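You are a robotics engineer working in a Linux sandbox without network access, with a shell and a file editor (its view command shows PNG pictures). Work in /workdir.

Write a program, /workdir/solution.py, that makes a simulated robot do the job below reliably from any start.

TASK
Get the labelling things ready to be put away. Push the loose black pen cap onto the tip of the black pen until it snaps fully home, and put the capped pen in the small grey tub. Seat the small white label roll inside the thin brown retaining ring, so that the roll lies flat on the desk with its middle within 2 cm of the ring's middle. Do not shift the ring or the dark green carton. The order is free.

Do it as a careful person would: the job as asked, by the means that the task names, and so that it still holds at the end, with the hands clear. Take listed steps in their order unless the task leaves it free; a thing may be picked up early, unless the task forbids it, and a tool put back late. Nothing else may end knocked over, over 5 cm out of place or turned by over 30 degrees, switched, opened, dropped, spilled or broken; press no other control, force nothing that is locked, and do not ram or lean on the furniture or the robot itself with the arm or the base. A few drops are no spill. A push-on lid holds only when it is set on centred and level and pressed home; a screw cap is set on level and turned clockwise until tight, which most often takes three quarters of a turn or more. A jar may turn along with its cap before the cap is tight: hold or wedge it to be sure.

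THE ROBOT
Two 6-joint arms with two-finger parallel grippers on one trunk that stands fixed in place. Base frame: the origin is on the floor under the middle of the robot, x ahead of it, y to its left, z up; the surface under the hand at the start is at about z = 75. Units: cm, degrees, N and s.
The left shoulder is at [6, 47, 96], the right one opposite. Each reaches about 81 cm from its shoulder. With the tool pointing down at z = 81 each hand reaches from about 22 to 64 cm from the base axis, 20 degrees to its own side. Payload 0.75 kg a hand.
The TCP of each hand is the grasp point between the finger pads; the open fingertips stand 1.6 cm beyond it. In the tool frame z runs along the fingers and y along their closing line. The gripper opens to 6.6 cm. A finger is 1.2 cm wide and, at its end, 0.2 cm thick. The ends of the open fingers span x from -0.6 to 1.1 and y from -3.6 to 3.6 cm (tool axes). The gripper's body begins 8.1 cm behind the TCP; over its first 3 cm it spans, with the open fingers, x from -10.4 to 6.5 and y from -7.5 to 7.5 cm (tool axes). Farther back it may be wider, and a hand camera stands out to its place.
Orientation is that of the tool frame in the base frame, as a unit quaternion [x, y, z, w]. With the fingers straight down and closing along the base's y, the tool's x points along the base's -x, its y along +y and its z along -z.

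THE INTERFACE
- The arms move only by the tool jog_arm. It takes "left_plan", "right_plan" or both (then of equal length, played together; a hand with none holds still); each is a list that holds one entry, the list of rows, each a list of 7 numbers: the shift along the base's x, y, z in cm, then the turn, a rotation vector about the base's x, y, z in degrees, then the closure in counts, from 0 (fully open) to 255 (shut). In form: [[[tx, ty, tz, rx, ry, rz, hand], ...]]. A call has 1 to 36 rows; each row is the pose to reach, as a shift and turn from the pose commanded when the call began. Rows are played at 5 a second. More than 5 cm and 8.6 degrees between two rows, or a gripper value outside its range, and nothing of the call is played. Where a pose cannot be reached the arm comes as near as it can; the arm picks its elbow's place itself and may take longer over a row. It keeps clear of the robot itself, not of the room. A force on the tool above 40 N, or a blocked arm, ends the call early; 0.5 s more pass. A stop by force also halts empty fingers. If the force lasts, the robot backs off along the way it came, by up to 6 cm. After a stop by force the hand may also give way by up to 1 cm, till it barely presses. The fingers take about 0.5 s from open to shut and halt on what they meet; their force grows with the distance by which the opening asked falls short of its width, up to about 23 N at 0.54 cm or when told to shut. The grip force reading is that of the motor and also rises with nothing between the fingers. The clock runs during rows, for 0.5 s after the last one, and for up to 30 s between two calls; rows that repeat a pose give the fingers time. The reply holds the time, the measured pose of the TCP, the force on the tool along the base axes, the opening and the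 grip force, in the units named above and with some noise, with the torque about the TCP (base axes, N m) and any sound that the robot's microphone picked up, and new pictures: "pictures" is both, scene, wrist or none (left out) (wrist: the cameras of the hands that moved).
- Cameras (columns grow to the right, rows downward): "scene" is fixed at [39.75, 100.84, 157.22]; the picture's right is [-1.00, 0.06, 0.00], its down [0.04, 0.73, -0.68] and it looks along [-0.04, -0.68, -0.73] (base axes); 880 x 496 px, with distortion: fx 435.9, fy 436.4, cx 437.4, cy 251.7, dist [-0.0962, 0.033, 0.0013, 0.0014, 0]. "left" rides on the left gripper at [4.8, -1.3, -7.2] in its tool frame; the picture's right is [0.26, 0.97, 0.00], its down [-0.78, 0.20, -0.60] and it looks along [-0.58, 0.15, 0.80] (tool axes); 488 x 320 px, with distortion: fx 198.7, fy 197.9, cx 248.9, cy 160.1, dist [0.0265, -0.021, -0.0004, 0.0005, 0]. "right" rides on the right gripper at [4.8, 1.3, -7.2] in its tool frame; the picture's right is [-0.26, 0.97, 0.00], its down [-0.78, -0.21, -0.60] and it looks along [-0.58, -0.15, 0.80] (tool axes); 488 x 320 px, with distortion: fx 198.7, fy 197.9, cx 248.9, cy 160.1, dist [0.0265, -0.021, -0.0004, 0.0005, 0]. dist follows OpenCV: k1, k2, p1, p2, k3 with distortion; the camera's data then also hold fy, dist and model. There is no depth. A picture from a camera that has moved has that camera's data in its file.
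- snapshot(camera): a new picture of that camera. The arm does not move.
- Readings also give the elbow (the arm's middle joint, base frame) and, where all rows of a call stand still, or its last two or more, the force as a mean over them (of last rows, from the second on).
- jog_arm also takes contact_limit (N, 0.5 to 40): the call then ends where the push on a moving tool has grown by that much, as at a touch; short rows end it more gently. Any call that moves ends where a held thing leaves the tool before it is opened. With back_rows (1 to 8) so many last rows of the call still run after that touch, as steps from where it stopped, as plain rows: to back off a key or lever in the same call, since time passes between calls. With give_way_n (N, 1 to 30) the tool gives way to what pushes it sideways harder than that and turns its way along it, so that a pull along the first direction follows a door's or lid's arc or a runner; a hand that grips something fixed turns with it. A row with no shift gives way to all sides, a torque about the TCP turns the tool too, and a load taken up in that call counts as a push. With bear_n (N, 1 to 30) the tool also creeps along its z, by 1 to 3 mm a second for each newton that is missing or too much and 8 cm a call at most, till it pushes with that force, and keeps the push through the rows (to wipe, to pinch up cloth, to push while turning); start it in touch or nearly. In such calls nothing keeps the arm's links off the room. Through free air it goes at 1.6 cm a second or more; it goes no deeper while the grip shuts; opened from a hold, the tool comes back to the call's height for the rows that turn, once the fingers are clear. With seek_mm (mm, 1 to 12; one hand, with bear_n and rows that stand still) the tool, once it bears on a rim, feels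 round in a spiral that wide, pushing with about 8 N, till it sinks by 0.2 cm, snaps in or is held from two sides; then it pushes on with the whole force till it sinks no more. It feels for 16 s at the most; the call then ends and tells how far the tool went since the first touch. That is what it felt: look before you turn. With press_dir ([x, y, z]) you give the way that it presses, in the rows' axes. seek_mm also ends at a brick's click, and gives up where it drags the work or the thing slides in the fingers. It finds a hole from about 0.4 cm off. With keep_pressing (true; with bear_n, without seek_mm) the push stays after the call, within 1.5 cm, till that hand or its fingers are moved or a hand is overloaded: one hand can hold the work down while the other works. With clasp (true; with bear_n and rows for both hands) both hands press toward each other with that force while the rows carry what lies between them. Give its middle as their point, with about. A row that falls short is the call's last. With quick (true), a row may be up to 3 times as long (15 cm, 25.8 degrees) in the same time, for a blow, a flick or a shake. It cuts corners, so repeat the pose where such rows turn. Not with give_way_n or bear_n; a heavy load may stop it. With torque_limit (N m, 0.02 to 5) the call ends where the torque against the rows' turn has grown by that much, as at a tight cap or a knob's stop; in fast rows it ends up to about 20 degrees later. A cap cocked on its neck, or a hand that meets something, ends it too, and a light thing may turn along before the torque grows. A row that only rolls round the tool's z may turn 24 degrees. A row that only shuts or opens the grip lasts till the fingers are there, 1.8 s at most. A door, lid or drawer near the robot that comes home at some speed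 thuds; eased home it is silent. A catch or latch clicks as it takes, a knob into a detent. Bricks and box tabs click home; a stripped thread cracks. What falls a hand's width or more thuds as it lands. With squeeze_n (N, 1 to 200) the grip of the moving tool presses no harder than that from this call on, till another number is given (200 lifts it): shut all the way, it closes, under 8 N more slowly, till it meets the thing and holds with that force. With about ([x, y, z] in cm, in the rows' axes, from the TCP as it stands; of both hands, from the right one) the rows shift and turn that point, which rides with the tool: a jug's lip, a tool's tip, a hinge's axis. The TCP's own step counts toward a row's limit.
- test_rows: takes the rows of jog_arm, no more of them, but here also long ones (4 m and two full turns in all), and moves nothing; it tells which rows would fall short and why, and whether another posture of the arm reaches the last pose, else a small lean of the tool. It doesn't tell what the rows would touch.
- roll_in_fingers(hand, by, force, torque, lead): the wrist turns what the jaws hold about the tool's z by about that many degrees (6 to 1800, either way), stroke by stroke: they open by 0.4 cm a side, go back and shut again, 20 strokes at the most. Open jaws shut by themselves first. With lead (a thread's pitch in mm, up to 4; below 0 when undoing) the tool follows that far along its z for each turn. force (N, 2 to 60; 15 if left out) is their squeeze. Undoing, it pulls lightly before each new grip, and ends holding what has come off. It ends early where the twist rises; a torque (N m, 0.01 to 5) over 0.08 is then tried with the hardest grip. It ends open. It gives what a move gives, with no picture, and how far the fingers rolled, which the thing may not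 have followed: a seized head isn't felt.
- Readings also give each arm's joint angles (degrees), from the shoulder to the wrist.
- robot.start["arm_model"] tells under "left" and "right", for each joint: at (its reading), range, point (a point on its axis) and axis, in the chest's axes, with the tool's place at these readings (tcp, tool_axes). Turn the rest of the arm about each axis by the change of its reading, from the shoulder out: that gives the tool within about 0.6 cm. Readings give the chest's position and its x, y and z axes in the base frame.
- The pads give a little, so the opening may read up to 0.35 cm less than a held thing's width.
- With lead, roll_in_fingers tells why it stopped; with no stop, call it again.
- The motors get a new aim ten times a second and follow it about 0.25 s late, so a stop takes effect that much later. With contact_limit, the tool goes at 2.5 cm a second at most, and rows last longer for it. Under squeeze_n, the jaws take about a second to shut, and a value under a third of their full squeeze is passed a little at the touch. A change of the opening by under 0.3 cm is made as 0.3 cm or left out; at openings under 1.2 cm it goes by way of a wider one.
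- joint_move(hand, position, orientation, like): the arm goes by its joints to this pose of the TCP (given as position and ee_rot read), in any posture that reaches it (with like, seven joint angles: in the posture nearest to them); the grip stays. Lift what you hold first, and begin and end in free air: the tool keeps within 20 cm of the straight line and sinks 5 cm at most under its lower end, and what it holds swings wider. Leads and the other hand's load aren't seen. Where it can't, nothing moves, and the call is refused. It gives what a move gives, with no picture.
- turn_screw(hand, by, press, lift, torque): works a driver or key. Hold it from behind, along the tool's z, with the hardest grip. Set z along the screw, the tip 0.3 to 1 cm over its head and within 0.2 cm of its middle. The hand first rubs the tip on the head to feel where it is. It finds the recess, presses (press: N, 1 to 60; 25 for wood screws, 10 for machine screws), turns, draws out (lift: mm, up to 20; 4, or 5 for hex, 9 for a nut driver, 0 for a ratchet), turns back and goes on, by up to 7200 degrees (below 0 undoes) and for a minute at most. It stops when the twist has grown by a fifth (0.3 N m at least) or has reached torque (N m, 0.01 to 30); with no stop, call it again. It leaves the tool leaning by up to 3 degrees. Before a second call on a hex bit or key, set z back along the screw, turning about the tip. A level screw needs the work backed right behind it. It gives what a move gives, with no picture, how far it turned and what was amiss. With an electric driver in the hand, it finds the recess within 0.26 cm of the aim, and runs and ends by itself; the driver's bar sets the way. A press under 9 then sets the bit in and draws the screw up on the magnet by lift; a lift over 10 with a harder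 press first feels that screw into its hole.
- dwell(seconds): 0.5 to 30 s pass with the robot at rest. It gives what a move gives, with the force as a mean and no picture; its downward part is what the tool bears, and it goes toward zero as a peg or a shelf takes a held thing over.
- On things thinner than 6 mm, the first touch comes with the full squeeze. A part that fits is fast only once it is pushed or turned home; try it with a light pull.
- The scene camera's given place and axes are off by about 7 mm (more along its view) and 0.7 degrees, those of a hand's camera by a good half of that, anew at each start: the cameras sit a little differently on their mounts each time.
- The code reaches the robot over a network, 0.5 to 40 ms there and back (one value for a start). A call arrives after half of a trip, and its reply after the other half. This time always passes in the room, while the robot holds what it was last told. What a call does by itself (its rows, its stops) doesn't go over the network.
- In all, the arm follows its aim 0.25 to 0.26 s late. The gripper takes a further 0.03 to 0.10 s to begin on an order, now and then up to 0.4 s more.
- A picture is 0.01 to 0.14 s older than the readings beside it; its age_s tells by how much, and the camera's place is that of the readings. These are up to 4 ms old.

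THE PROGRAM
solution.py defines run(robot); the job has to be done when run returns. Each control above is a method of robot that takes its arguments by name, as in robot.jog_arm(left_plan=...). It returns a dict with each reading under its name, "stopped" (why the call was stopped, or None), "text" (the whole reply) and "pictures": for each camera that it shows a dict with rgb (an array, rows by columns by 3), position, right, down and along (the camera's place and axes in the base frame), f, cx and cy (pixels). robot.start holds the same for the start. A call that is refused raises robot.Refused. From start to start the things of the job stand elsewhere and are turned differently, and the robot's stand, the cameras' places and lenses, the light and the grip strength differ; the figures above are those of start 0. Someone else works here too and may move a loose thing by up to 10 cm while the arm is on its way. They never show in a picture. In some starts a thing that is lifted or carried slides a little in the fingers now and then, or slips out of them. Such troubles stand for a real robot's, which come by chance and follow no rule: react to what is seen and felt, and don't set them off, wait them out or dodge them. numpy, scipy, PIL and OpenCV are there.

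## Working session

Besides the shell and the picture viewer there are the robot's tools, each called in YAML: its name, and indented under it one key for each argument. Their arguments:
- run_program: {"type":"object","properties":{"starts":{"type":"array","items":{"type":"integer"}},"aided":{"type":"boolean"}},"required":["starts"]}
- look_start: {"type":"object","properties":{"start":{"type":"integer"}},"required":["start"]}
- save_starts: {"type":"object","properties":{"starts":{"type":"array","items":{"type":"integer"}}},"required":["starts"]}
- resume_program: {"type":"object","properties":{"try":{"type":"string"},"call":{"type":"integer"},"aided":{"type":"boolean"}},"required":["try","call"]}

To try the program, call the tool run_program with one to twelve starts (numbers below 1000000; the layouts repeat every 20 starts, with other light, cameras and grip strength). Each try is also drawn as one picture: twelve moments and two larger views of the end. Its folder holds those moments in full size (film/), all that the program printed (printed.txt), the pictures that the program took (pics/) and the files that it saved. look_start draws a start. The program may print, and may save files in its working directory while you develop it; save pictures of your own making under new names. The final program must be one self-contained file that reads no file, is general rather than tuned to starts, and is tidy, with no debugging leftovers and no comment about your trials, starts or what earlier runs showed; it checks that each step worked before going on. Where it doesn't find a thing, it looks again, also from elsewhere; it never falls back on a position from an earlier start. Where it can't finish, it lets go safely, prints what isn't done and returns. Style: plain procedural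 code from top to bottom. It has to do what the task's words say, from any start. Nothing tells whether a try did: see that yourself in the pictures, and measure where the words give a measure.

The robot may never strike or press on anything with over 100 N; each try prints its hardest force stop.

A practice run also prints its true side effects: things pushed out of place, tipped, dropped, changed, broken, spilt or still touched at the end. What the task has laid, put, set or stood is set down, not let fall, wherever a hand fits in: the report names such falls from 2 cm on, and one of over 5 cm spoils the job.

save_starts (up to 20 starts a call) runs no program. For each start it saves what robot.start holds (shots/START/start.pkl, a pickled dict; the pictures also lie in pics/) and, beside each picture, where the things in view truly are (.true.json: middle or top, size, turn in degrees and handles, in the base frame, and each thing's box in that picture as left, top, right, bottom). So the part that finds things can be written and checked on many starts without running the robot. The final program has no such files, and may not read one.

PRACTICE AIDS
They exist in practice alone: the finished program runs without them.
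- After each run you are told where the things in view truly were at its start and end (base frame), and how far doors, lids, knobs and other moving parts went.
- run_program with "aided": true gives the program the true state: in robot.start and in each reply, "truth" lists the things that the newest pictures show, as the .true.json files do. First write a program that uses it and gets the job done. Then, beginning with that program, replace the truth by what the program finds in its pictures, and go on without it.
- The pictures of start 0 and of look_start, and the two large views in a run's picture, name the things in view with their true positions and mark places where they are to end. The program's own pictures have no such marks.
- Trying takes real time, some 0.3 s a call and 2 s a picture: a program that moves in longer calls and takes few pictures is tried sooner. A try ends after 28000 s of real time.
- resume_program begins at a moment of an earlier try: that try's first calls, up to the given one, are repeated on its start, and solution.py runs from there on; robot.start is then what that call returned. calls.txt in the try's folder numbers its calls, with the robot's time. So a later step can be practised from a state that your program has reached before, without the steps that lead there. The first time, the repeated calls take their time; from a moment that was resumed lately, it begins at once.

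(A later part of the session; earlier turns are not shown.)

```bash
cd /workdir && cat src/b_camera.py src/c_shapes.py
```

```text
# ------------------------------------------------------------------- cameras

# A finger's outline in the tool frame; y counts from half the gap outwards.
FINGER_EDGES = np.array([[[0.85, 0.11, 1.6], [1.49, 1.48, -1.6]],
                         [[-0.12, -0.04, 1.6], [0.85, -0.04, 1.6]],
                         [[-1.87, 0.43, -3.4], [-0.12, -0.04, 1.6]]])
FINGER_HULL = np.array([[0.85, -0.04, 1.6], [0.85, 0.11, 1.6], [-0.12, -0.04, 1.6], [-3.0, 0.7, -6.5],
                        [1.5, 1.5, -1.6], [2.2, 0.3, -2.5], [2.4, 2.4, -3.0], [2.4, 2.6, -6.5], [2.4, 0.7, -6.5]])


def view_of(reply, hand):
    picture = reply["pictures"][hand]
    left, _, right = np.linalg.svd(np.array([picture[key] for key in ("right", "down", "along")]).T)
    place, axes = chain(hand, ARMS[hand]["read"])[:2]
    lens = np.array([[picture["f"], 0, picture["cx"]], [0, picture["fy"], picture["cy"]], [0, 0, 1]])
    view = dict(hand=hand, read=ARMS[hand]["read"], gap=ARMS[hand]["gap"], rgb=picture["rgb"],
                lens=lens, dist=np.array(picture["dist"], float),
                seat=axes.T @ (picture["position"] - place), seat_axes=axes.T @ left @ right)
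    view["soft"] = cv2.GaussianBlur(picture["rgb"].astype(np.float32), (0, 0), 0.6)
    view["grey"], view["black"] = tones(place_camera(view))
    return view


def tones(view):
    """How colourless and how like black plastic each pixel is, from 0 to 1; the fingers tell the colour cast."""
    tone = np.log(cv2.GaussianBlur(view["soft"], (0, 0), 0.6) + 12)
    light = cv2.morphologyEx(view["soft"].mean(2), cv2.MORPH_OPEN, np.ones((5, 5), np.uint8))
    fingers = (view["free"] == 0) & (light <= np.median(light[view["free"] == 0]))
    tone -= np.median(tone[fingers], axis=0)
    colour = (np.maximum(tone @ [-0.5, 1, -0.5] + 0.015, 0) / 0.1
              + np.maximum(np.abs(tone @ [1, 0, -1] + 0.08) - 0.12, 0) / 0.3)
    bright = np.maximum(light / np.percentile(light, 93) - 0.42, 0) / 0.45
    return np.clip([1.3 - colour, 1 - colour - bright], 0, 1).astype(np.float32)


def look(robot, hand):
    return view_of(robot.snapshot(camera=hand), hand)


def place_camera(view):
    """Put a view's camera where the calibration has it."""
    arm = ARMS[view["hand"]]
    view["tcp"], view["tool"], view["hinges"], view["points"] = chain(view["hand"], view["read"] + arm["offset"])
    view["eye"] = view["tcp"] + view["tool"] @ (view["seat"] + arm["mount"][:3])
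    view["axes"] = view["tool"] @ turn(arm["mount"][3:]) @ view["seat_axes"]
    view["free"] = free_area(view)
    return view


def project(view, points):
    """Pixels of points; those behind the camera fall far outside the picture."""
    local = (np.asarray(points, float) - view["eye"]) @ view["axes"]
    x, y = (np.clip(local[..., i] / np.maximum(local[..., 2], 1e-3), -50, 50) for i in (0, 1))
    k1, k2, p1, p2, k3 = view["dist"]
    square = np.minimum(x * x + y * y, 2.6)
    gain = 1 + square * (k1 + square * (k2 + square * k3))
    x, y = (x * gain + 2 * p1 * x * y + p2 * (square + 2 * x * x),
            y * gain + 2 * p2 * x * y + p1 * (square + 2 * y * y))
    lens = view["lens"]
    return np.stack([x * lens[0, 0] + lens[0, 2], y * lens[1, 1] + lens[1, 2]], -1)


def rays(view, pixels):
    ideal = cv2.undistortPoints(np.asarray(pixels, float).reshape(-1, 1, 2), view["lens"], view["dist"])
    return unit(np.c_[ideal.reshape(-1, 2), np.ones(len(ideal))] @ view["axes"].T)


def finger_points(tcp, tool, gap, shape, side):
    return tcp + ((shape + [0, gap / 2, 0]) * [1, side, 1]) @ tool.T


def blot(view, mask, points, margin):
    """Clear a mask within the hull of some points."""
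    pixels = project(view, points[(points - view["eye"]) @ view["axes"][:, 2] > 0.2])
    if len(pixels) > 2:
        hull = cv2.convexHull(np.round(pixels).astype(np.int32))
        cv2.fillConvexPoly(mask, hull, 0)
        cv2.polylines(mask, [hull], True, 0, 2 * margin + 1)


def free_area(view):
    """The part of the picture that the hand's own fingers leave free."""
    mask = np.zeros(view["rgb"].shape[:2], np.uint8)
    mask[2:-2, 2:-2] = 1
    for side in (-1, 1):
        blot(view, mask, finger_points(view["tcp"], view["tool"], view["gap"], FINGER_HULL, side), 4)
    return mask


def sample(image, pixels):
    if image.ndim == 3:
        return np.stack([sample(image[..., i], pixels) for i in range(image.shape[2])], -1)
    return map_coordinates(image, [pixels[..., 1], pixels[..., 0]], order=1, mode="nearest")


def peak(scores, offsets):
    """For each row of scores the offset of the best, between samples, and that score."""
    rows, best = np.arange(len(scores)), np.clip(scores.argmax(1), 1, scores.shape[1] - 2)
    before, top, after = scores[rows, best - 1], scores[rows, best], scores[rows, best + 1]
    between = np.clip(0.5 * (before - after) / np.minimum(before - 2 * top + after, -1e-9), -1, 1)
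    return offsets[best] + between * (offsets[1] - offsets[0]), top


def soften(errors, scale):
    """Residuals whose squares make a Cauchy loss."""
    return np.sign(errors) * scale * np.sqrt(np.log1p((errors / scale) ** 2))


# --------------------------------------------------------------- calibration

def mount_from_fingers(views):
    """A camera's mount error, and the weight of that finding, from the open fingers' outline."""
    bright = np.percentile([view["soft"].mean(2) for view in views], 85, axis=0)
    view = dict(views[0])
    shares = np.linspace(0.1, 0.9, 12)[:, None]
    edge = np.vstack([a + (b - a) * shares for a, b in FINGER_EDGES])
    ahead = edge + 0.02 * np.repeat(FINGER_EDGES[:, 1] - FINGER_EDGES[:, 0], len(shares), 0)
    middle = np.c_[np.full(len(edge), 0.4), np.zeros(len(edge)), np.minimum(edge[:, 2], 1.0)]
    edge, ahead, middle = (np.vstack([finger_points(0, np.eye(3), view["gap"], shape, side) for side in (-1, 1)])
                           for shape in (edge, ahead, middle))

    def seen(mount, points):
        view["eye"], view["axes"] = view["seat"] + mount[:3], turn(mount[3:]) @ view["seat_axes"]
        return project(view, points)

    mount = np.zeros(6)
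    for span in (24, 16, 8, 4, 2):
        pixels = seen(mount, edge)
        normals = unit(seen(mount, ahead) - pixels)[:, ::-1] * [1, -1]
        normals *= np.sign(((pixels - seen(mount, middle)) * normals).sum(1))[:, None]
        offsets = np.arange(-span - 1, span + 1.1, 0.5)
        profile = sample(bright, pixels[:, None] + normals[:, None] * offsets[:, None])
        offset, _ = peak(profile[:, 2:] - profile[:, :-2], offsets[1:-1])
        found = pixels + normals * offset[:, None]
        fit = least_squares(lambda m: np.r_[soften(((seen(m, edge) - found) * normals).sum(1), span / 4) * 0.7,
                                            m / 0.3], mount)
        mount = fit.x
    return mount, fit.jac.T @ fit.jac


def spots_of(view):
    if "spots" not in view:
        grey = np.sqrt(cv2.GaussianBlur(view["rgb"].astype(np.float32).mean(2), (0, 0), 0.5))
        grey = np.clip(grey * 235 / np.percentile(grey, 98), 0, 255).astype(np.uint8)
        sift = cv2.SIFT_create(1200, contrastThreshold=0.015, enable_precise_upscale=True)
        keys, marks = sift.detectAndCompute(grey, cv2.erode(view["free"], np.ones((15, 15), np.uint8)))
        if marks is None:
            return np.zeros((0, 3)), np.zeros((0, 128), np.float32)
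        local = rays(view, [key.pt for key in keys]) @ view["axes"]
        view["spots"] = local / local[:, 2:], np.sqrt(marks / marks.sum(1, keepdims=True))
    return view["spots"]


def on_desk(view, local):
    """Where lines of sight, given in the camera's axes, come down among the things on the desk."""
    sight = unit(local @ view["axes"].T)
    return view["eye"] + sight * ((77.0 - view["eye"][2]) / np.minimum(sight[:, 2:], -0.15))


def tracks_in(views):
    """Spots that several views show, each as a list of (view, spot)."""
    parent = {}

    def root(item):
        while parent.setdefault(item, item) != item:
            item = parent[item]
        return item

    for i, j in itertools.combinations(range(len(views)), 2):
        (here, marks), (there, others) = spots_of(views[i]), spots_of(views[j])
        if min(len(here), len(there)) < 10:
            continue
        pairs = np.array([(best.queryIdx, best.trainIdx) for best, second in
                          cv2.BFMatcher().knnMatch(marks, others, k=2) if best.distance < 0.78 * second.distance])
        if len(pairs) < 10:
            continue
        apart = on_desk(views[i], here[pairs[:, 0]]) - on_desk(views[j], there[pairs[:, 1]])
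        pairs = pairs[np.linalg.norm(apart, axis=1) < 16]
        if len(pairs) < 10:
            continue
        _, agree = cv2.findEssentialMat(here[pairs[:, 0], :2], there[pairs[:, 1], :2], np.eye(3),
                                        cv2.RANSAC, 0.999, 0.005)
        if agree is not None and agree.sum() >= 9:
            for a, b in pairs[agree.ravel() > 0]:
                parent[root((i, a))] = root((j, b))
    tracks = {}
    for item in list(parent):
        tracks.setdefault(root(item), []).append(item)
    return [track for track in tracks.values() if len({view for view, _ in track}) == len(track)]


def calibrate(views):
    """Bundle adjustment for both arms' joint offsets and camera mounts.

    Tells how many spots each view has that agree with the result.
    """
    tracks = tracks_in(views)
    if len(tracks) < 20:
        return np.zeros(len(views))
    spots = np.array([np.median([on_desk(views[i], spots_of(views[i])[0][[k]])[0] for i, k in track], axis=0)
                      for track in tracks])
    guess = spots.copy()
    seen_in = np.array([i for track in tracks for i, _ in track])
    seen_spot = np.repeat(np.arange(len(tracks)), [len(track) for track in tracks])
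    seen_at = np.array([spots_of(views[i])[0][k, :2] for track in tracks for i, k in track])
    column = np.array([12 * HANDS.index(view["hand"]) for view in views])[seen_in]
    focal = views[0]["lens"][0, 0]
    prior, centre = np.zeros((24, 24)), np.zeros(24)
    for first, hand in zip((0, 12), HANDS):
        prior[first:first + 6, first:first + 6] = np.diag(np.array([1.5, 1.0, 1.5, 3.0, 3.0, 3.0]) ** -2)
        centre[first + 6:first + 12], prior[first + 6:first + 12, first + 6:first + 12] = ARMS[hand]["fingers"]
    for step in range(36):
        eye, axes, tool, hinges, points = (np.array([view[key] for view in views])[seen_in]
                                           for key in ("eye", "axes", "tool", "hinges", "points"))
        sight = spots[seen_spot] - eye
        local = np.einsum("nij,ni->nj", axes, sight)
        depth = np.maximum(local[:, 2:], 3.0)
        errors = (local[:, :2] / depth - seen_at) * focal
        scale = max(0.5, 20 * 0.8 ** step)
        weight = 1.5 / np.sqrt(1 + (errors ** 2).sum(1) / scale ** 2) / (2 * scale) ** 0.5
        by_spot = (axes[:, :, :2] - axes[:, :, 2:] * (local[:, :2] / depth)[:, None]) * (focal / depth[:, None])
        by_spot = by_spot.transpose(0, 2, 1) * weight[:, None, None]
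        tool_axes = tool.transpose(0, 2, 1)
        motions = np.concatenate([np.radians(np.cross(hinges, spots[seen_spot][:, None] - points)), tool_axes,
                                  np.radians(np.cross(tool_axes, sight[:, None]))], 1)
        by_arm = np.zeros((len(errors), 2, 24))
        for first in (0, 12):
            by_arm[column == first, :, first:first + 12] = -(by_spot @ motions.transpose(0, 2, 1))[column == first]
        weighted = errors * weight[:, None]
        own = np.tile(np.eye(3) * 0.002, (len(spots), 1, 1))
        shared, pull = np.zeros((len(spots), 3, 24)), 0.002 * (spots - guess)
        np.add.at(own, seen_spot, by_spot.transpose(0, 2, 1) @ by_spot)
        np.add.at(shared, seen_spot, by_spot.transpose(0, 2, 1) @ by_arm)
        np.add.at(pull, seen_spot, np.einsum("nki,nk->ni", by_spot, weighted))
        own = np.linalg.inv(own)
        state = np.concatenate([np.r_[ARMS[hand]["offset"], ARMS[hand]["mount"]] for hand in HANDS])
        rows, reduced = by_arm.reshape(-1, 24), (own @ shared).reshape(-1, 24)
        change = -np.linalg.solve(rows.T @ rows + prior - shared.reshape(-1, 24).T @ reduced,
                                  rows.T @ weighted.ravel() + prior @ (state - centre) - reduced.T @ pull.ravel())
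        spots -= np.einsum("nij,nj->ni", own, pull + shared @ change)
        for hand, values in zip(HANDS, (state + change).reshape(2, 12)):
            ARMS[hand]["offset"], ARMS[hand]["mount"] = values[:6], values[6:]
        for view in views:
            place_camera(view)
    return np.bincount(seen_in[np.linalg.norm(errors, axis=1) < 0.8], minlength=len(views))


# -------------------------------------------------------------------- shapes
# Each gives the edges that an eye sees, as points and tangents in the thing's own frame.

# Radius along x, which points to the pen's tip and to the cap's mouth.
PEN_PROFILE = np.array([[-6.4, 0.48], [1.6, 0.48], [5.05, 0.46], [5.25, 0.3], [5.7, 0.19]])
PEN_RINGS = [(-6.4, 0.48, -1), (-5.4, 0.48, 0), (1.6, 0.48, 0), (5.7, 0.19, 0)]
NOSE_PROFILE = np.array([[1.0, 0.46], [5.1, 0.45], [5.15, 0.33], [5.65, 0.22], [5.7, 0.17], [6.4, 0.04]])
NOSE_RINGS = [(5.1, 0.45, 0), (5.65, 0.22, 0), (1.6, 0.47, 0)]
TIP, SHOULDER, MOUTH, BORE = 6.4, 5.1, 1.8, 0.35
CAP_PROFILE = np.array([[-1.8, 0.33], [-1.0, 0.49], [1.8, 0.5]])
CAPPED_END = SHOULDER + 2 * MOUTH
CAPPED_PROFILE = np.array([[-6.4, 0.48], [7.9, 0.48], [CAPPED_END, 0.33]])
CAP_RINGS = [(-1.8, 0.33, -1), (1.8, 0.5, 1)]
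CLIP_PROFILE = np.array([[-1.15, 0.11], [2.35, 0.11]])
CLIP_AT = np.array([0.0, 0.68, 0.0])
CARTON = np.array([16.5, 10.0, 10.3])
TUB = np.array([12.8, 9.8, 6.0])
ROLL_RADIUS, CORE_RADIUS, ROLL_HEIGHT = 4.0, 1.25, 3.6
RING_RADIUS = 4.75
AXIS = np.array([1.0, 0.0, 0.0])


def joined(parts):
    return tuple(np.vstack(column) for column in zip(*parts))


def circle(radius, count):
    angles = np.linspace(0, 2 * np.pi, count, endpoint=False)
    outward = np.c_[np.cos(angles), np.sin(angles), np.zeros(count)]
    return outward * radius, np.cross(UP, outward)


def lathe_edges(profile, rings, eye):
    """The outline of a turned part; its tangents run the same way round it."""
    along = np.arange(profile[0, 0] + 0.1, profile[-1, 0], 0.2)
    radius = np.interp(along, *profile.T)
    slope = np.gradient(radius, along)[:, None]
    across = unit(np.cross(AXIS, eye))
    parts = [(np.outer(along, AXIS) + side * np.outer(radius, across), -side * AXIS - slope * across)
             for side in (-1, 1)]
    for at, radius, end in rings:
        points, tangents = (np.roll(part, 1, axis=1) for part in circle(radius, int(72 * radius)))
        half = -1 if end * (eye[0] - at) > 0 else 1
        shown = half * points @ unit(eye * [0, 1, 1]) > 0.3 * radius
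        parts.append((points[shown] + at * AXIS, tangents[shown] * half * (end or 1)))
    return joined(parts)


def pen_edges(eye):
    return lathe_edges(PEN_PROFILE, PEN_RINGS, eye)


def capped_edges(eye):
    return lathe_edges(CAPPED_PROFILE, PEN_RINGS[:3], eye)


def front_edges(eye):
    """The front half of the pen from close by."""
    return lathe_edges(NOSE_PROFILE, NOSE_RINGS, eye)


def nose_edges(eye):
    """The pen's nose alone; its metal point counts twice."""
    points, tangents = front_edges(eye)
    return joined([(points[points[:, 0] > least], tangents[points[:, 0] > least]) for least in (4.6, 5.6)])


def shell_edges(eye):
    """The cap without its clip."""
    return lathe_edges(CAP_PROFILE, CAP_RINGS, eye)


def mouth_edges(eye):
    points, tangents = (np.roll(part, 1, axis=1) for part in circle(BORE, 24))
    return points + MOUTH * AXIS, tangents


def cap_edges(eye):
    """The common outline of the cap's body and its clip."""
    body, body_tangents = shell_edges(eye)
    clip, clip_tangents = lathe_edges(CLIP_PROFILE, [], eye - CLIP_AT)
    clip += CLIP_AT

    def outside(points, tangents, profile):
        sight = unit(eye - points)
        points = points + 0.15 * np.cross(sight, tangents)
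        nearest = points - sight * ((points * sight)[:, 1:].sum(1) / (sight[:, 1:] ** 2).sum(1))[:, None]
        return np.linalg.norm(nearest[:, 1:], axis=1) > np.interp(nearest[:, 0], *profile.T, -1, -1) + 0.02

    of_body = outside(body - CLIP_AT, body_tangents, CLIP_PROFILE)
    of_clip = outside(clip, clip_tangents, CAP_PROFILE)
    return joined([(body[of_body], body_tangents[of_body]), (clip[of_clip], clip_tangents[of_clip])])


def carton_edges(eye):
    """The outline of the box, and the edges of its top; the origin is the top's middle."""
    parts, middle = [], -UP * CARTON / 2
    for length, first, second in ((0, 1, 2), (1, 0, 2), (2, 0, 1)):
        for signs in itertools.product((-1, 1), repeat=2):
            corner = np.zeros(3)
            corner[[first, second]] = signs * CARTON[[first, second]] / 2
            facing = (eye - middle - corner)[[first, second]] * signs > 0
            if facing.sum() == 1:
                steps = np.arange(0.6, CARTON[length] - 0.4, 0.6) - CARTON[length] / 2
                tangents = np.tile(np.eye(3)[length], (len(steps), 1))
                parts.append((middle + corner + tangents * steps[:, None], tangents))
    return joined(parts)


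def tub_edges(eye):
    """The rim, with its rounded corners; the origin is the rim's middle."""
    corners, tangents = circle(1.3, 16)
    half = TUB[:2] / 2 - 1.3
    corners[:, :2] += np.sign(np.round(corners[:, :2], 6)) * half
    parts = [(corners, tangents)]
    for length, side in itertools.product((0, 1), (-1, 1)):
        steps = np.linspace(-half[length], half[length], int(4 * half[length]))
        tangents = np.tile(np.eye(3)[length], (len(steps), 1))
        parts.append((tangents * steps[:, None] + np.eye(3)[1 - length] * side * TUB / 2, tangents))
    return joined(parts)


def roll_edges(eye):
    """The top's outer and inner edge, and the near side of the foot; the origin is the top's middle."""
    rim, tangents = circle(ROLL_RADIUS, 48)
    near = (rim * (eye - rim)).sum(1) > ROLL_RADIUS * 2
    return joined([(rim, tangents), circle(CORE_RADIUS, 20), (rim[near] - UP * ROLL_HEIGHT, tangents[near])])


def ring_edges(eye):
    return circle(RING_RADIUS, 72)


# ------------------------------------------------------------------- fitting

def edge_scores(view, pixels, normals, offsets, edges):
    """How much of an edge lies at each offset across a contour.

    The ring is a thin dark line, and the cap is told from what is round it by its blackness.
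    """
    wide = np.r_[offsets[0] - [2.0, 1.5, 1.0, 0.5], offsets, offsets[-1] + [0.5, 1.0, 1.5, 2.0]]
    across = pixels[:, None] + normals[:, None] * wide[:, None]
    along = (normals[:, ::-1] * [1, -1])[:, None]
    image = view["black" if edges is cap_edges else "soft"]
    profile = np.mean([sample(image, across + step * along) for step in (-1.5, 0, 1.5)], axis=0)
    free = sample(view["free"], across[:, 4:-4]) > 0
    if edges is cap_edges:
        return np.maximum(profile[:, 1:-7] - profile[:, 7:-1], 0) * free * 1.4
    if edges is mouth_edges:
        light = np.log(profile.mean(2) + 4)
        return np.clip(light[:, 1:-7] - light[:, 7:-1], 0, 1.2) * free * 0.8
    if edges is ring_edges:
        change = np.maximum((np.minimum(profile[:, 8:], profile[:, :-8]) - profile[:, 4:-4]).mean(2), 0) * 3
    else:
        change = np.linalg.norm(profile[:, 5:-3] - profile[:, 3:-5], axis=2)
    change /= np.sqrt(profile.mean((1, 2)) + 30)[:, None]
    return change / (change + 0.8) * free


def contour(view, edges, place, axes):
    """A thing's edges in a view: pixels, normals, and how each moves along its normal with the pose."""
    points, tangents = edges((view["eye"] - place) @ axes)
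    points, tangents = points @ axes.T, tangents @ axes.T
    pixels = project(view, place + points)
    shown = sample(view["free"], pixels) > 0
    points, tangents, pixels = points[shown], tangents[shown], pixels[shown]
    normals = unit(project(view, place + points + 0.01 * tangents) - pixels)[:, ::-1] * [1, -1]
    slopes = np.stack([((project(view, place + points + 0.01 * axis) - pixels) * normals).sum(1) * 100
                       for axis in np.eye(3)], 1)
    return pixels, normals, np.c_[slopes @ axes, np.radians(np.cross(points, slopes)) @ axes]


def fit_edges(views, edges, place, axes, spread, search=True):
    """Fit a shape to the edges in some views, from a pose that is known to within spread.

    The spread is three shifts and three turns in the thing's own axes. Gives the pose, the
    mean strength of the edges found, and how many points of them the views show.
    """
    spread = np.array(spread, float) + 1e-4
    state, chance = np.zeros(6 + 2 * len(views)), np.random.default_rng(0)
    prior = np.diag(np.r_[spread, np.full(2 * len(views), 0.7 if len(views) > 1 else 0.01)] ** -2)
    for span in ([16] if search else []) + [3, 2, 1.5, 1.5, 1.5]:
        offsets, rows, scores = np.arange(-span - 0.5, span + 0.6, 0.5), [], []
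        for k, view in enumerate(views):
            pixels, normals, slopes = contour(view, edges, place + axes @ state[:3], axes @ turn(state[3:6]))
            scores.append(edge_scores(view, pixels + state[6 + 2 * k:8 + 2 * k], normals, offsets, edges))
            rows.append(np.c_[slopes, np.kron(np.eye(len(views))[k], normals)])
        rows, scores = np.vstack(rows), np.vstack(scores)
        if len(rows) < 12:
            return place, axes, 0.0, 0
        if span > 3:
            scores = cv2.GaussianBlur(scores, (7, 1), 1.5)
            for scale in (1.0, 0.5, 0.25):
                tries = state[:6] + chance.normal(size=(1500, 6)) * spread * scale
                tries[0] = state[:6]
                at = np.clip(np.round((tries @ rows[:, :6].T - offsets[0]) * 2), 0, len(offsets) - 1).astype(int)
                worth = scores[np.arange(len(scores)), at].mean(1) - 0.004 * ((tries / spread) ** 2).sum(1)
                state[:6] = tries[worth.argmax()]
            continue
        found, strength = peak(scores * np.exp(-0.15 * (offsets / span) ** 2), offsets)
        change = np.zeros(len(state))
        for _ in range(4):
            weights = 2 * strength ** 2 / (1 + ((found - rows @ change) / (0.3 * span)) ** 2)
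            change = np.linalg.solve((rows.T * weights) @ rows + prior, (rows.T * weights) @ found - prior @ state)
        state += change
    support = np.mean(strength * (np.abs(found - rows @ change) < 0.9))
    return place + axes @ state[:3], axes @ turn(state[3:6]), support, len(rows)
```

```bash
cd /workdir && cat src/d_find.py src/e_plan.py
```

```text
# ------------------------------------------------------------------- finding

DESK = 75.0
CELL = 0.2
GRID = np.stack(np.meshgrid(np.arange(24.0, 72.0, CELL), np.arange(-54.0, 54.0, CELL), indexing="ij"), -1)
# For each thing: its edges, its origin's height over what it lies on, the headings to try,
# and the least match and edge strength that count as found.
SHAPES = {"carton": (carton_edges, CARTON[2], range(0, 180, 3), 0.25, 0.55),
          "tub": (tub_edges, TUB[2], range(0, 180, 4), 0.3, 0.5),
          "roll": (roll_edges, ROLL_HEIGHT, [0], 0.35, 0.55),
          "ring": (ring_edges, 0.1, [0], 0.2, 0.4),
          "pen": (pen_edges, 0.5, range(0, 360, 3), 0.17, 0.56),
          "cap": (cap_edges, 0.5, range(0, 360, 8), 0.22, 0.62)}
# Strips (from x, to x, at y) in pairs: the pen is lighter at the first, the cap blacker.
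CONTRASTS = {"pen": [((-5.1, -4.0, 0), (-6.2, -5.7, 0)), ((-5.1, -4.0, 0), (2.0, 3.2, 0)),
                     ((0.3, 1.2, 0), (2.0, 3.2, 0)), ((0.3, 1.2, 0), (3.5, 4.8, 0))],
             "cap": [((-0.5, 1.4, 0), (-0.5, 1.5, 1.2)), ((-1.4, 0.0, 0), (-0.5, 1.5, -0.9)),
                     ((0.6, 1.4, 0), (2.4, 3.0, 0)), ((-1.4, 0.0, 0), (-3.0, -2.4, 0))]}
THINGS = {}
LOST = set()


def edge_map(views, height, name):
    """The edges that views agree on in a level plane, as vectors at twice their angle."""
    grid = np.dstack([GRID, np.full(GRID.shape[:2], height)])
    total, weights = np.zeros(GRID.shape, np.float32), np.full(GRID.shape[:2], 0.3, np.float32)
    for view in views:
        pixels = project(view, grid).astype(np.float32)
        sight = view["eye"] - grid
        distance = np.linalg.norm(sight, axis=2)
        weight = cv2.erode(cv2.remap(view["free"], pixels, None, cv2.INTER_NEAREST), np.ones((5, 5), np.uint8))
        weight = weight * np.clip(30 * sight[..., 2] / distance ** 2, 0, 1) ** 2
        image = np.dstack([view["black"] * 2] * 3) if name == "cap" else np.sqrt(view["soft"] + 30)
        fine = cv2.remap(image, cv2.resize(pixels, None, fx=2, fy=2), None, cv2.INTER_LINEAR)
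        image = cv2.resize(fine, None, fx=0.5, fy=0.5, interpolation=cv2.INTER_AREA)
        by_x, by_y = cv2.Sobel(image, -1, 0, 1), cv2.Sobel(image, -1, 1, 0)
        doubled = np.dstack([(by_x ** 2 - by_y ** 2).sum(2), 2 * (by_x * by_y).sum(2)])
        total += doubled * (weight / ((by_x ** 2 + by_y ** 2).sum(2) + 4.0))[..., None]
        weights += weight
    return cv2.GaussianBlur(total / weights[..., None], (0, 0), 1.0)


def contrast(views, name, places, headings):
    """How well the colours fit a thing at each of some places, from 0 to 1."""
    if name not in CONTRASTS:
        return np.ones(len(places))
    pairs, angles = np.array(CONTRASTS[name]), np.radians(headings)[:, None, None, None]
    x, y = np.linspace(pairs[..., 0], pairs[..., 1], 4, axis=-1), pairs[..., 2:]
    points = places[:, None, None, None] + np.stack([x * np.cos(angles) - y * np.sin(angles),
                                                     x * np.sin(angles) + y * np.cos(angles), 0 * x * angles], -1)
    total, weights = 0.0, 1e-3
    for view in views:
        pixels = project(view, points)
        sight = view["eye"] - places
        weight = (sample(view["free"], pixels) > 0).all((2, 3)) * (30 * sight[:, 2:] / (sight ** 2).sum(1)[:, None]) ** 2
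        image = view["black"] * 1.4 if name == "cap" else np.log(view["soft"].mean(2) + 12) * 2.4
        values = sample(image, pixels).mean(3)
        grey = sample(view["grey"], pixels).mean(3).min(2) if name == "pen" else 1
        total, weights = total + weight * grey * np.clip(values[..., 0] - values[..., 1], -1, 1.5), weights + weight
    return np.clip(total / weights, 0, 1).min(1)


def candidates(views, name, height, allowed):
    """The few places and headings where a thing best matches the views at a height."""
    if not allowed.any():
        return []
    edges, _, headings = SHAPES[name][:3]
    field, scores = edge_map(views, height, name), []
    points, tangents = edges(UP * 1000)
    half = int(np.linalg.norm(points, axis=1).max() / CELL) + 2
    for heading in headings:
        cells = np.round(points @ turn(UP * heading).T / CELL).astype(int) + half
        angles = 2 * np.radians(heading_of(tangents.T) + heading + 90)
        kernel = np.zeros((2 * half + 1, 2 * half + 1, 2), np.float32)
        np.add.at(kernel, (cells[:, 0], cells[:, 1]), np.c_[np.cos(angles), np.sin(angles)] / len(points))
        scores.append(sum(cv2.filter2D(field[..., i], -1, kernel[..., i]) for i in (0, 1)) * allowed)
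    scores = np.array(scores)
    which, row, column = np.unravel_index(np.argpartition(-scores.ravel(), 8000)[:8000], scores.shape)
    places, headings = np.c_[GRID[row, column], np.full(len(row), height)], np.array(headings)[which]
    scores = scores[which, row, column] * contrast(views, name, places, headings)
    found = []
    while len(found) < 3 and scores.max() > 0.08:
        best = scores.argmax()
        found.append((places[best], headings[best], scores[best]))
        scores[(np.linalg.norm(places - places[best], axis=1) < 1.5) & (np.cos(np.radians(headings - headings[best])) > 0.5)] = 0
    return found


def rests(name):
    """The levels that a thing may lie on, each with the cells of the grid where it may."""
    free = (GRID[..., 0] > 28) & (GRID[..., 0] < 68)
    if name == "carton":
        return [(DESK, free)]
    place, axes = THINGS["carton"]
    on_carton = (np.abs((GRID - place[:2]) @ axes[:2, :2]) < CARTON[:2] / 2).all(2)
    if name == "cap" and "pen" in THINGS:
        pen, pen_axes = THINGS["pen"]
        free &= (np.abs((GRID - pen[:2]) @ pen_axes[:2, :2]) > [6.0, 0.9]).any(2)
    levels = [(place[2] - CARTON[2], free & ~on_carton)]
    return levels + [(place[2], free & on_carton)] * (name in CONTRASTS)


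def find(views, name, within=None):
    """Find a thing in some views, within some way of where it last was, and note its pose.

    Tells whether it was found.
    """
    edges, rise, _, least_score, least_support = SHAPES[name]
    height_spread = 0.12 if name in CONTRASTS else 0.3
    near = np.linalg.norm(GRID - THINGS[name][0][:2], axis=2) < within if within else True
    fits = []
    for level, allowed in rests(name):
        for place, heading, score in candidates(views, name, level + rise, allowed & near):
            for roll in (-22, -158) if name == "cap" else (0,):
                if score > least_score:
                    fit = fit_edges(views, edges, place, turn(UP * heading) @ turn(AXIS * roll),
                                    [0.25, 0.25, height_spread, 0.5, 0.5, 3])
                    fits.append((fit[2] * score ** 0.3, fit))
    fits = [(worth, fit) for worth, fit in fits if fit[2] > least_support]
    if fits:
        THINGS[name] = max(fits, key=lambda item: item[0])[1][:2]
        LOST.discard(name)
    return bool(fits)


def shows(view, name):
    """Whether a view shows a thing where it is noted."""
    place, axes = THINGS[name]
    support = fit_edges([view], SHAPES[name][0], place, axes, [0.1, 0.1, 0.1, 0.5, 0.5, 1], False)[2]
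    return support > 0.8 * SHAPES[name][4] and contrast([view], name, place[None], [heading_of(axes[:, 0])])[0] > 0.3


# ------------------------------------------------------------------ planning

def box_points(low, high):
    grid = np.array(list(itertools.product(*(np.linspace(a, b, 2 + int((b - a) / 1.2)) for a, b in zip(low, high)))))
    return grid[((grid == low) | (grid == high)).any(1)]


BODY = np.vstack([box_points([-10.4, -7.5, -12.0], [6.5, 7.5, -8.1]), box_points([-4, -4, -24], [4, 4, -12]),
                  box_points([3, -3, -8], [7.5, 3, -6])])
PAD_END = np.array([[-0.4, 0.0, 1.6], [0.85, 0.0, 1.6]])
FINGER = np.vstack([np.linspace(a, b, 2 + int(np.linalg.norm(b - a) / 0.5))
                    for a, b in itertools.combinations(np.vstack([FINGER_HULL, PAD_END]), 2)])
# Half the length and the radius of the room that each rod takes where it lies.
RODS = {"pen": (7.0, 0.5), "cap": (2.3, 0.7)}
# Points of what a hand carries.
BULK = {"pen": np.outer(np.linspace(-TIP, CAPPED_END, 15), AXIS), "cap": np.outer([-2.3, 0, 2.3], AXIS),
        "roll": np.vstack([circle(ROLL_RADIUS, 24)[0] - UP * depth for depth in (0, ROLL_HEIGHT)])}


def beyond(excess):
    """The distance from a solid, given how far a point lies past each of its bounds."""
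    return np.linalg.norm(np.maximum(excess, 0), axis=1) + np.minimum(excess.max(1), 0)


def distances(points, ignore=None):
    """How far each point is from the desk and the things on it."""
    result = points[:, 2] - desk_level()
    for name in set(THINGS) - {"ring", ignore}:
        local = (points - THINGS[name][0]) @ THINGS[name][1]
        if name == "carton":
            excess = np.c_[np.abs(local[:, :2]) - CARTON[:2] / 2, local[:, 2]]
        elif name == "tub":
            excess = np.c_[np.abs(beyond(np.abs(local[:, :2]) - TUB[:2] / 2) + 0.3) - 0.3, local[:, 2]]
        elif name == "roll":
            excess = np.c_[np.linalg.norm(local[:, :2], axis=1) - ROLL_RADIUS, local[:, 2]]
        else:
            excess = np.c_[np.abs(local[:, 0]), np.linalg.norm(local[:, 1:], axis=1)] - RODS[name]
        result = np.minimum(result, beyond(excess))
    return result


def desk_level():
    return THINGS["carton"][0][2] - CARTON[2] if "carton" in THINGS else DESK


def fingers_at(place, axes, gap):
    return np.vstack([finger_points(place, axes, gap, FINGER, side) for side in (-1, 1)])


def hand_at(place, axes, gap):
    return np.vstack([place + BODY @ axes.T, fingers_at(place, axes, gap)])


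def held_pose(hand, place=None, axes=None):
    """Where the thing in a hand is, or will be with the tool at a pose."""
    if place is None:
        place, axes = pose(hand)
    _, seat, seat_axes = ARMS[hand]["held"]
    return place + axes @ seat, axes @ seat_axes


def hold(hand, name, place, axes):
    """Note that a hand holds a thing which is now at a pose."""
    tcp, tool = pose(hand)
    ARMS[hand]["held"] = name, (place - tcp) @ tool, tool.T @ axes
    THINGS.pop(name, None)


def let_go(hand):
    """Note that a hand no longer holds its thing, and give the thing's name."""
    name = ARMS[hand]["held"][0]
    THINGS[name] = held_pose(hand)
    ARMS[hand]["held"] = None
    return name


def lose(hand):
    """Note that a hand's thing has fallen and must be sought under it."""
    name = let_go(hand)
    THINGS[name] = np.r_[THINGS[name][0][:2], DESK], np.eye(3)
    LOST.add(name)
    return name


def tool_for(hand, place, axes):
    """The tool's pose that brings the thing in a hand to a pose."""
    _, seat, seat_axes = ARMS[hand]["held"]
    tool = axes @ seat_axes.T
    return place - tool @ seat, tool


def clearance(hand, place, axes):
    """How far a hand at a pose, with what it holds, is from everything on the desk."""
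    points = [hand_at(place, axes, ARMS[hand]["gap"])]
    if ARMS[hand]["held"]:
        seat, seat_axes = held_pose(hand, place, axes)
        points.append(seat + BULK[ARMS[hand]["held"][0]] @ seat_axes.T)
    return distances(np.vstack(points)).min()


def handiest(hand, poses, gap, ignore=None):
    """Of some poses, each with a cost, the best that a hand can take with room to spare, or None."""
    best, least = None, np.inf
    for place, axes, cost in poses:
        joints = posture(hand, place, axes) if cost < least else None
        if joints is not None:
            room = distances(hand_at(place, axes, gap), ignore).min()
            cost += max(1.5 - room, 0) * 4 + max(35 - joints[4], 0) / 15 + np.abs(joints[[3, 5]]).sum() / 400
            if room > 0.4 and cost < least:
                best, least = (place, axes), cost
    return best


def raised(hand, place, axes, height=0.0):
    """A pose lifted to a height, and drawn towards the shoulder as far as the reach demands."""
    place = np.r_[place[:2], max(place[2], height)]
    inward = unit((ARMS[hand]["points"][1] - place + WRIST_LENGTH * axes[:, 2]) * [1, 1, 0])
    for _ in range(30):
        place = place + inward * 0.5 * (stretch(hand, place, axes) > REACH - 1)
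    return place, axes


def cleared(hand, place, axes):
    """A pose lifted as far as it takes to be clear of the things."""
    for rise in range(16):
        stop = raised(hand, place + UP * rise, axes)
        if clearance(hand, *stop) > 0.7:
            break
    return stop


def way_is_clear(hand, start, end, room):
    first, last = posture(hand, *start), posture(hand, *end)
    return first is not None and last is not None and all(
        clearance(hand, *chain(hand, joints)[:2]) > room for joints in np.linspace(first, last, 16))


def travel(robot, hand, place, axes):
    """Go to a pose by a way that leads over the things on the desk."""
    near = np.linalg.norm(place - pose(hand)[0]) < 9 and np.linalg.norm(turn_of(axes @ pose(hand)[1].T)) < 10
    for height in np.arange(DESK, DESK + 36, 3.0):
        start, end = raised(hand, *pose(hand), height), raised(hand, place, axes, height)
        if way_is_clear(hand, start, end, 0.6 if near else 2.0):
            break
    else:
        raise Trouble(f"the {hand} hand has no way to {np.round(place)}")
    if np.linalg.norm(start[0] - pose(hand)[0]) > 0.3:
        glide(robot, {hand: start}, 10)
    swing(robot, {hand: end})
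    if np.linalg.norm(end[0] - place) > 0.3:
        glide(robot, {hand: (place, axes)}, 10)


def mirrored(hand, place, heading, tilt, roll, over):
    """A pose given for the left hand, for either hand."""
    side = SIDE[hand]
    return np.array(place) * [1.0, side, 1.0], lean(heading * side, tilt, roll * side, over)


def other(hand):
    return HANDS[hand == "left"]


def park(robot, hand):
    """Take a hand out of the other's way."""
    place, axes = mirrored(hand, (42, 30, 100), -90, 45, 0, True)
    if np.linalg.norm(place - pose(hand)[0]) > 2:
        travel(robot, hand, place, axes)
```

```bash
cd /workdir && cat src/f_look.py src/g_grasp.py
```

```text
# ------------------------------------------------------------------- looking

SURVEY = [((36, 28, 108), 0, 0, 0, False), ((46, 33, 102), -45, 5, 10, False), ((32, 20, 101), -5, 25, 25, False),
          ((42, 16, 103), 35, 8, -10, False), ((43, 31, 103), -90, 40, 0, True), ((46, 24, 98), -90, 55, 55, True),
          ((46, 16, 99), -90, 45, 0, True), ((49, 15, 101), 0, 40, -15, True)]
# In the tool frame: the hand camera's rough place, and its line of sight through the part that the fingers leave free.
CAMERA_SEAT = np.array([4.8, 0.0, -7.2])
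SIGHT = np.array([-0.34, 0.0, 0.94])


def tour(robot, hands, shift=(0, 0, 0)):
    """Views of the whole desk."""
    views = []
    for place, *how in SURVEY:
        swing(robot, {hand: raised(hand, *mirrored(hand, np.add(place, shift), *how)) for hand in hands})
        views += [look(robot, hand) for hand in hands]
    return views


def survey(robot):
    """Calibrate the arms and their cameras, and find the things; look from elsewhere while any is missing."""
    views = []
    for shift in (0, 0, 0), (-3, 3, -2), (2, 5, 2):
        views += tour(robot, HANDS, shift)
        for hand in HANDS:
            ARMS[hand]["fingers"] = mount_from_fingers([view for view in views if view["hand"] == hand])
        spots = calibrate(views)
        note(spots)
        if all(sum(n > 15 for n, view in zip(spots, views) if view["hand"] == hand) > 4 for hand in HANDS):
            if find(views, "carton") and all([find(views, name) for name in SHAPES if name != "carton"]):
                break
    for name in THINGS: note(name, THINGS[name][0], heading_of(THINGS[name][1][:, 0]))
    if "carton" not in THINGS:
        raise Trouble("the desk cannot be made out")


def look_round(robot, hand):
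    """A view in which a roll that the hand carries is left out."""
    view = look(robot, hand)
    if ARMS[hand]["held"] and ARMS[hand]["held"][0] == "roll":
        place, axes, support, _ = fit_edges([view], roll_edges, *held_pose(hand), [0.2, 0.2, 0.2, 2, 2, 0])
        note("roll in hand", place - held_pose(hand)[0], turn_of(axes @ held_pose(hand)[1].T), support)
        if support > 0.5:
            hold(hand, "roll", place, axes)
        hide_roll(view, *held_pose(hand))
    return view


def hide_roll(view, place, axes):
    blot(view, view["free"], place + BULK["roll"] @ axes.T, 3)


def views_over(robot, hand, spot, offsets):
    """Views down on places round a spot; the offsets count away from the hand's shoulder and across that way."""
    heading, views = heading_of(spot - ARMS[hand]["points"][1]), []
    for offset in offsets:
        place = spot + turn(UP * heading) @ np.r_[offset, 0]
        for tilt in (40, 25, 10, 0):
            tool = lean(heading, tilt, 0, True)
            sight = tool @ SIGHT
            eye = place + sight * (desk_level() + 27 - place[2]) / sight[2]
            stop = raised(hand, eye - tool @ CAMERA_SEAT, tool)
            if posture(hand, *stop) is not None and clearance(hand, *stop) > 2:
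                travel(robot, hand, *stop)
                views.append(look_round(robot, hand))
                break
    return views


def search(robot, hand, name):
    """Look for a thing that is not where it was: near that place, then farther off, then with the other hand."""
    spot, views = THINGS[name][0], []
    near, far = [(-5, -5), (-5, 5), (5, 0)], [(-12, -12), (10, -12), (10, 12), (-12, 12)]
    for looker, offsets, within in (hand, near, 13), (hand, far, 24), (other(hand), near + far, 50):
        park(robot, other(looker))
        views += views_over(robot, looker, spot, offsets)
        if find(views, name, within):
            break
    park(robot, other(hand))
    if name in LOST:
        raise Trouble(f"the {name} cannot be found")
    note("search", name, THINGS[name][0], heading_of(THINGS[name][1][:, 0]))


def refit_carton(views):
    place, axes, support, count = fit_edges(views, carton_edges, *THINGS["carton"], [0.4, 0.4, 0.4, 0.5, 0.5, 1])
    if support > 0.5 and count > 60:
        THINGS["carton"] = place, axes


# ------------------------------------------------------------------ grasping

# For each thing: the fingers' opening round it, and the least and largest gap of a good hold.
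GRIPS = {"pen": (2.2, 0.6, 1.2), "cap": (2.2, 0.6, 1.5), "roll": (4.4, 2.3, 3.6)}
OWNER = {"pen": "left", "cap": "right"}
# The place along each rod where it is held.
GRIP_AT = {"pen": 0.7, "cap": 0.0}
# How high over its goal a hand stops for its last look at each thing.
HOVER = {"pen": 2.5, "cap": 2.5, "roll": 2.5, "ring": 3.0, "tub": 7.5}


def rod_grasp(hand, name, leans):
    """The first of some tool leans with which a hand can take a rod, as a pose of the tool, or None."""
    place, axes = THINGS[name]
    heading = heading_of(axes[:, 0])
    for about, tilt, roll, over in leans:
        tool = lean(heading + about, tilt, roll, over)
        up = turn(flat(heading + about) * roll) @ UP
        end = PAD_END @ tool.T
        lowest = end.mean(0) if tilt < 5 else end[(end @ up).argmin()]
        for depth in (0.4, 0.32, 0.24, 0.16):
            tcp = place + GRIP_AT[name] * flat(heading) - depth * up - lowest
            fingers = np.vstack([fingers_at(tcp, tool, gap) for gap in (1.0, GRIPS[name][0])])
            if distances(fingers, name).min() > 0.0:
                break
        else:
            continue
        if distances(tcp + BODY @ tool.T, name).min() > 0.3 and posture(hand, tcp, tool) is not None:
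            note("grasp", about, tilt, roll, over, depth)
            return tcp, tool
    return None


def join_grasp(hand, name):
    """A grasp that leaves the working end of a rod free and in the camera's sight."""
    return rod_grasp(hand, name, [(0, tilt, roll, True) for roll in (0, -10, 10, -20, 20) for tilt in (45, 40, 35)])


def any_grasp(hand, name):
    """A grasp on a rod, as upright as its place allows."""
    return rod_grasp(hand, name, [(about, tilt, roll, over) for roll in (0, -10, 10, -20, 20) for tilt in (0, 15, 30)
                                  for about in (0, 180) for over in (True, False)])


def roll_grasp(hand, name):
    """A grasp on the roll's wall, with one finger in its core."""
    place, poses = THINGS[name][0], []
    away = heading_of(place - ARMS[hand]["points"][1])
    for tilt, about, over, side in itertools.product((0, 12, 24), range(-90, 91, 15), (False, True), (-1, 1)):
        tool = lean(away + about, tilt, 0, over)
        tcp = place - UP * 0.7 - tool @ [0.3, side * 2.5, 1.0]
        poses.append((tcp, tool, tilt / 12 + max(stretch(hand, tcp, tool) + 3 - REACH, 0)))
    return handiest(hand, poses, GRIPS[name][0], name)


def approach(robot, hand, name, plan):
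    """Bring a hand over a thing and see it closely there. Gives the pose that the plan has for it, or None."""
    if name not in THINGS:
        raise Trouble(f"the {name} was not found")
    for _ in range(4):
        if name in LOST:
            search(robot, hand, name)
        goal = plan(hand, name)
        if goal is None:
            return None
        views, (tcp, tool) = [], goal
        for side in (-3, 3, 0):
            offset = UP * HOVER[name] + (UP * 3.5 + tool[:, 1] * side - tool[:, 2] * 1.5) * (side != 0)
            travel(robot, hand, *cleared(hand, tcp + offset, tool))
            views.append(look_round(robot, hand))
        refit_carton(views)
        if find(views, name, 2.0) and shows(views[-1], name):
            note("seen", name, THINGS[name][0], heading_of(THINGS[name][1][:, 0]))
            goal = plan(hand, name)
            if goal is not None:
                travel(robot, hand, *cleared(hand, goal[0] + UP * HOVER[name], goal[1]))
            return goal
        LOST.add(name)
    raise Trouble(f"the {name} is not where it seemed to be")


def lower(robot, hand, place, axes, height=0.5):
    """Come down to a pose close over a surface, straight from a height, without bearing on the surface."""
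    glide(robot, {hand: (place + UP * (height + 0.7), axes)})
    settle(robot, {hand: (place + UP * height, axes)}, 0.12, 4)
    for _ in range(3):
        glide(robot, {hand: (place, axes)}, 2)
        note("down", pose(hand)[0] - place)
        if pose(hand)[0][2] - place[2] < 0.08:
            break


def rise(robot, hand, height):
    place, axes = pose(hand)
    glide(robot, {hand: raised(hand, place + UP * height, axes)}, 5)


def take(robot, hand, name, plan):
    """Pick a thing up. Tells whether the plan had a grasp for it."""
    opening, least, largest = GRIPS[name]
    park(robot, other(hand))
    set_gap(robot, hand, FULL_GAP)
    grasp = approach(robot, hand, name, plan)
    if grasp is None:
        return False
    set_gap(robot, hand, opening)
    lower(robot, hand, *grasp, 1.8 if name == "roll" else 0.5)
    note("shows", name, shows(look(robot, hand), name))
    set_gap(robot, hand, 0)
    note("gap", name, ARMS[hand]["gap"])
    if not least < ARMS[hand]["gap"] < largest:
        set_gap(robot, hand, opening)
        rise(robot, hand, 5)
        raise Trouble(f"the fingers missed the {name}")
    hold(hand, name, *THINGS[name])
    if name in RODS:
        centre_in_fingers(hand)
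    rise(robot, hand, 5)
    return True


def centre_in_fingers(hand):
    """The shut fingers have laid a rod in the plane between them."""
    name, seat, axes = ARMS[hand]["held"]
    along = unit(axes[:, 0] * [1, 0, 1])
    across = np.array([0.0, -1.0, 0.0]) * np.sign(along[0])
    ARMS[hand]["held"] = name, seat * [1, 0, 1], np.c_[along, across, np.cross(along, across)]


def release(robot, hand, height=5.0):
    """Open the fingers round a thing and lift the hand off it."""
    set_gap(robot, hand, GRIPS[let_go(hand)][0])
    rise(robot, hand, height)
    set_gap(robot, hand, FULL_GAP)


def free_places(name):
    """Poses in which a thing can lie clear of the others: a rod on the carton, the roll on the desk."""
    top, axes = THINGS["carton"]
    if name == "roll":
        ring = THINGS["ring"][0] if "ring" in THINGS else top
        for x, y, heading in itertools.product((44, 50, 38), (-20, -28, -36, 20, 28), range(0, 360, 45)):
            place = np.array([x, y, desk_level() + ROLL_HEIGHT])
            if distances(place + BULK[name][:24], name).min() > 2 and np.linalg.norm((place - ring)[:2]) > 11:
                yield place, turn(UP * heading)
        return
    side = SIDE[OWNER[name]]
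    for heading, x, y in itertools.product((90, 45, 0) if name == "cap" else (0, -15), (0, -3, 3), (2, 0, -2)):
        place, rod_axes = top + [x, side * y, 0.55], turn(UP * heading)
        points = place + np.outer(np.linspace(-1, 1, 9) * RODS[name][0], rod_axes[:, 0])
        if (np.abs((points - top) @ axes)[:, :2] < CARTON[:2] / 2 - 0.5).all() \
                and distances(points + UP * 1.5, name).min() > 1.9:
            yield place, rod_axes


def set_down(robot, hand):
    """Lay what a hand holds in a free place."""
    name = ARMS[hand]["held"][0]
    park(robot, other(hand))
    for place, axes in free_places(name):
        tcp, tool = tool_for(hand, place, axes)
        points = hand_at(tcp, tool, GRIPS[name][0])
        if posture(hand, tcp, tool) is not None and distances(points + UP * 0.3).min() > 0:
            travel(robot, hand, *cleared(hand, tcp + UP * 3, tool))
            lower(robot, hand, tcp + UP * max(-distances(points).min(), 0), tool)
            release(robot, hand)
            return
    raise Trouble(f"there is no place to lay the {name}")


def fetch(robot, name, plan):
    """Take a rod in its own hand; if it lies awkwardly for that, move it onto the carton first."""
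    owner = OWNER[name]
    for _ in range(3):
        if take(robot, owner, name, plan):
            return
        helpers = [hand for hand in (owner, other(owner)) if any_grasp(hand, name)]
        if not helpers:
            break
        if ARMS[helpers[0]]["held"]:
            set_down(robot, helpers[0])
        if take(robot, helpers[0], name, any_grasp):
            set_down(robot, helpers[0])
    raise Trouble(f"the {name} lies where it cannot be gripped")
```

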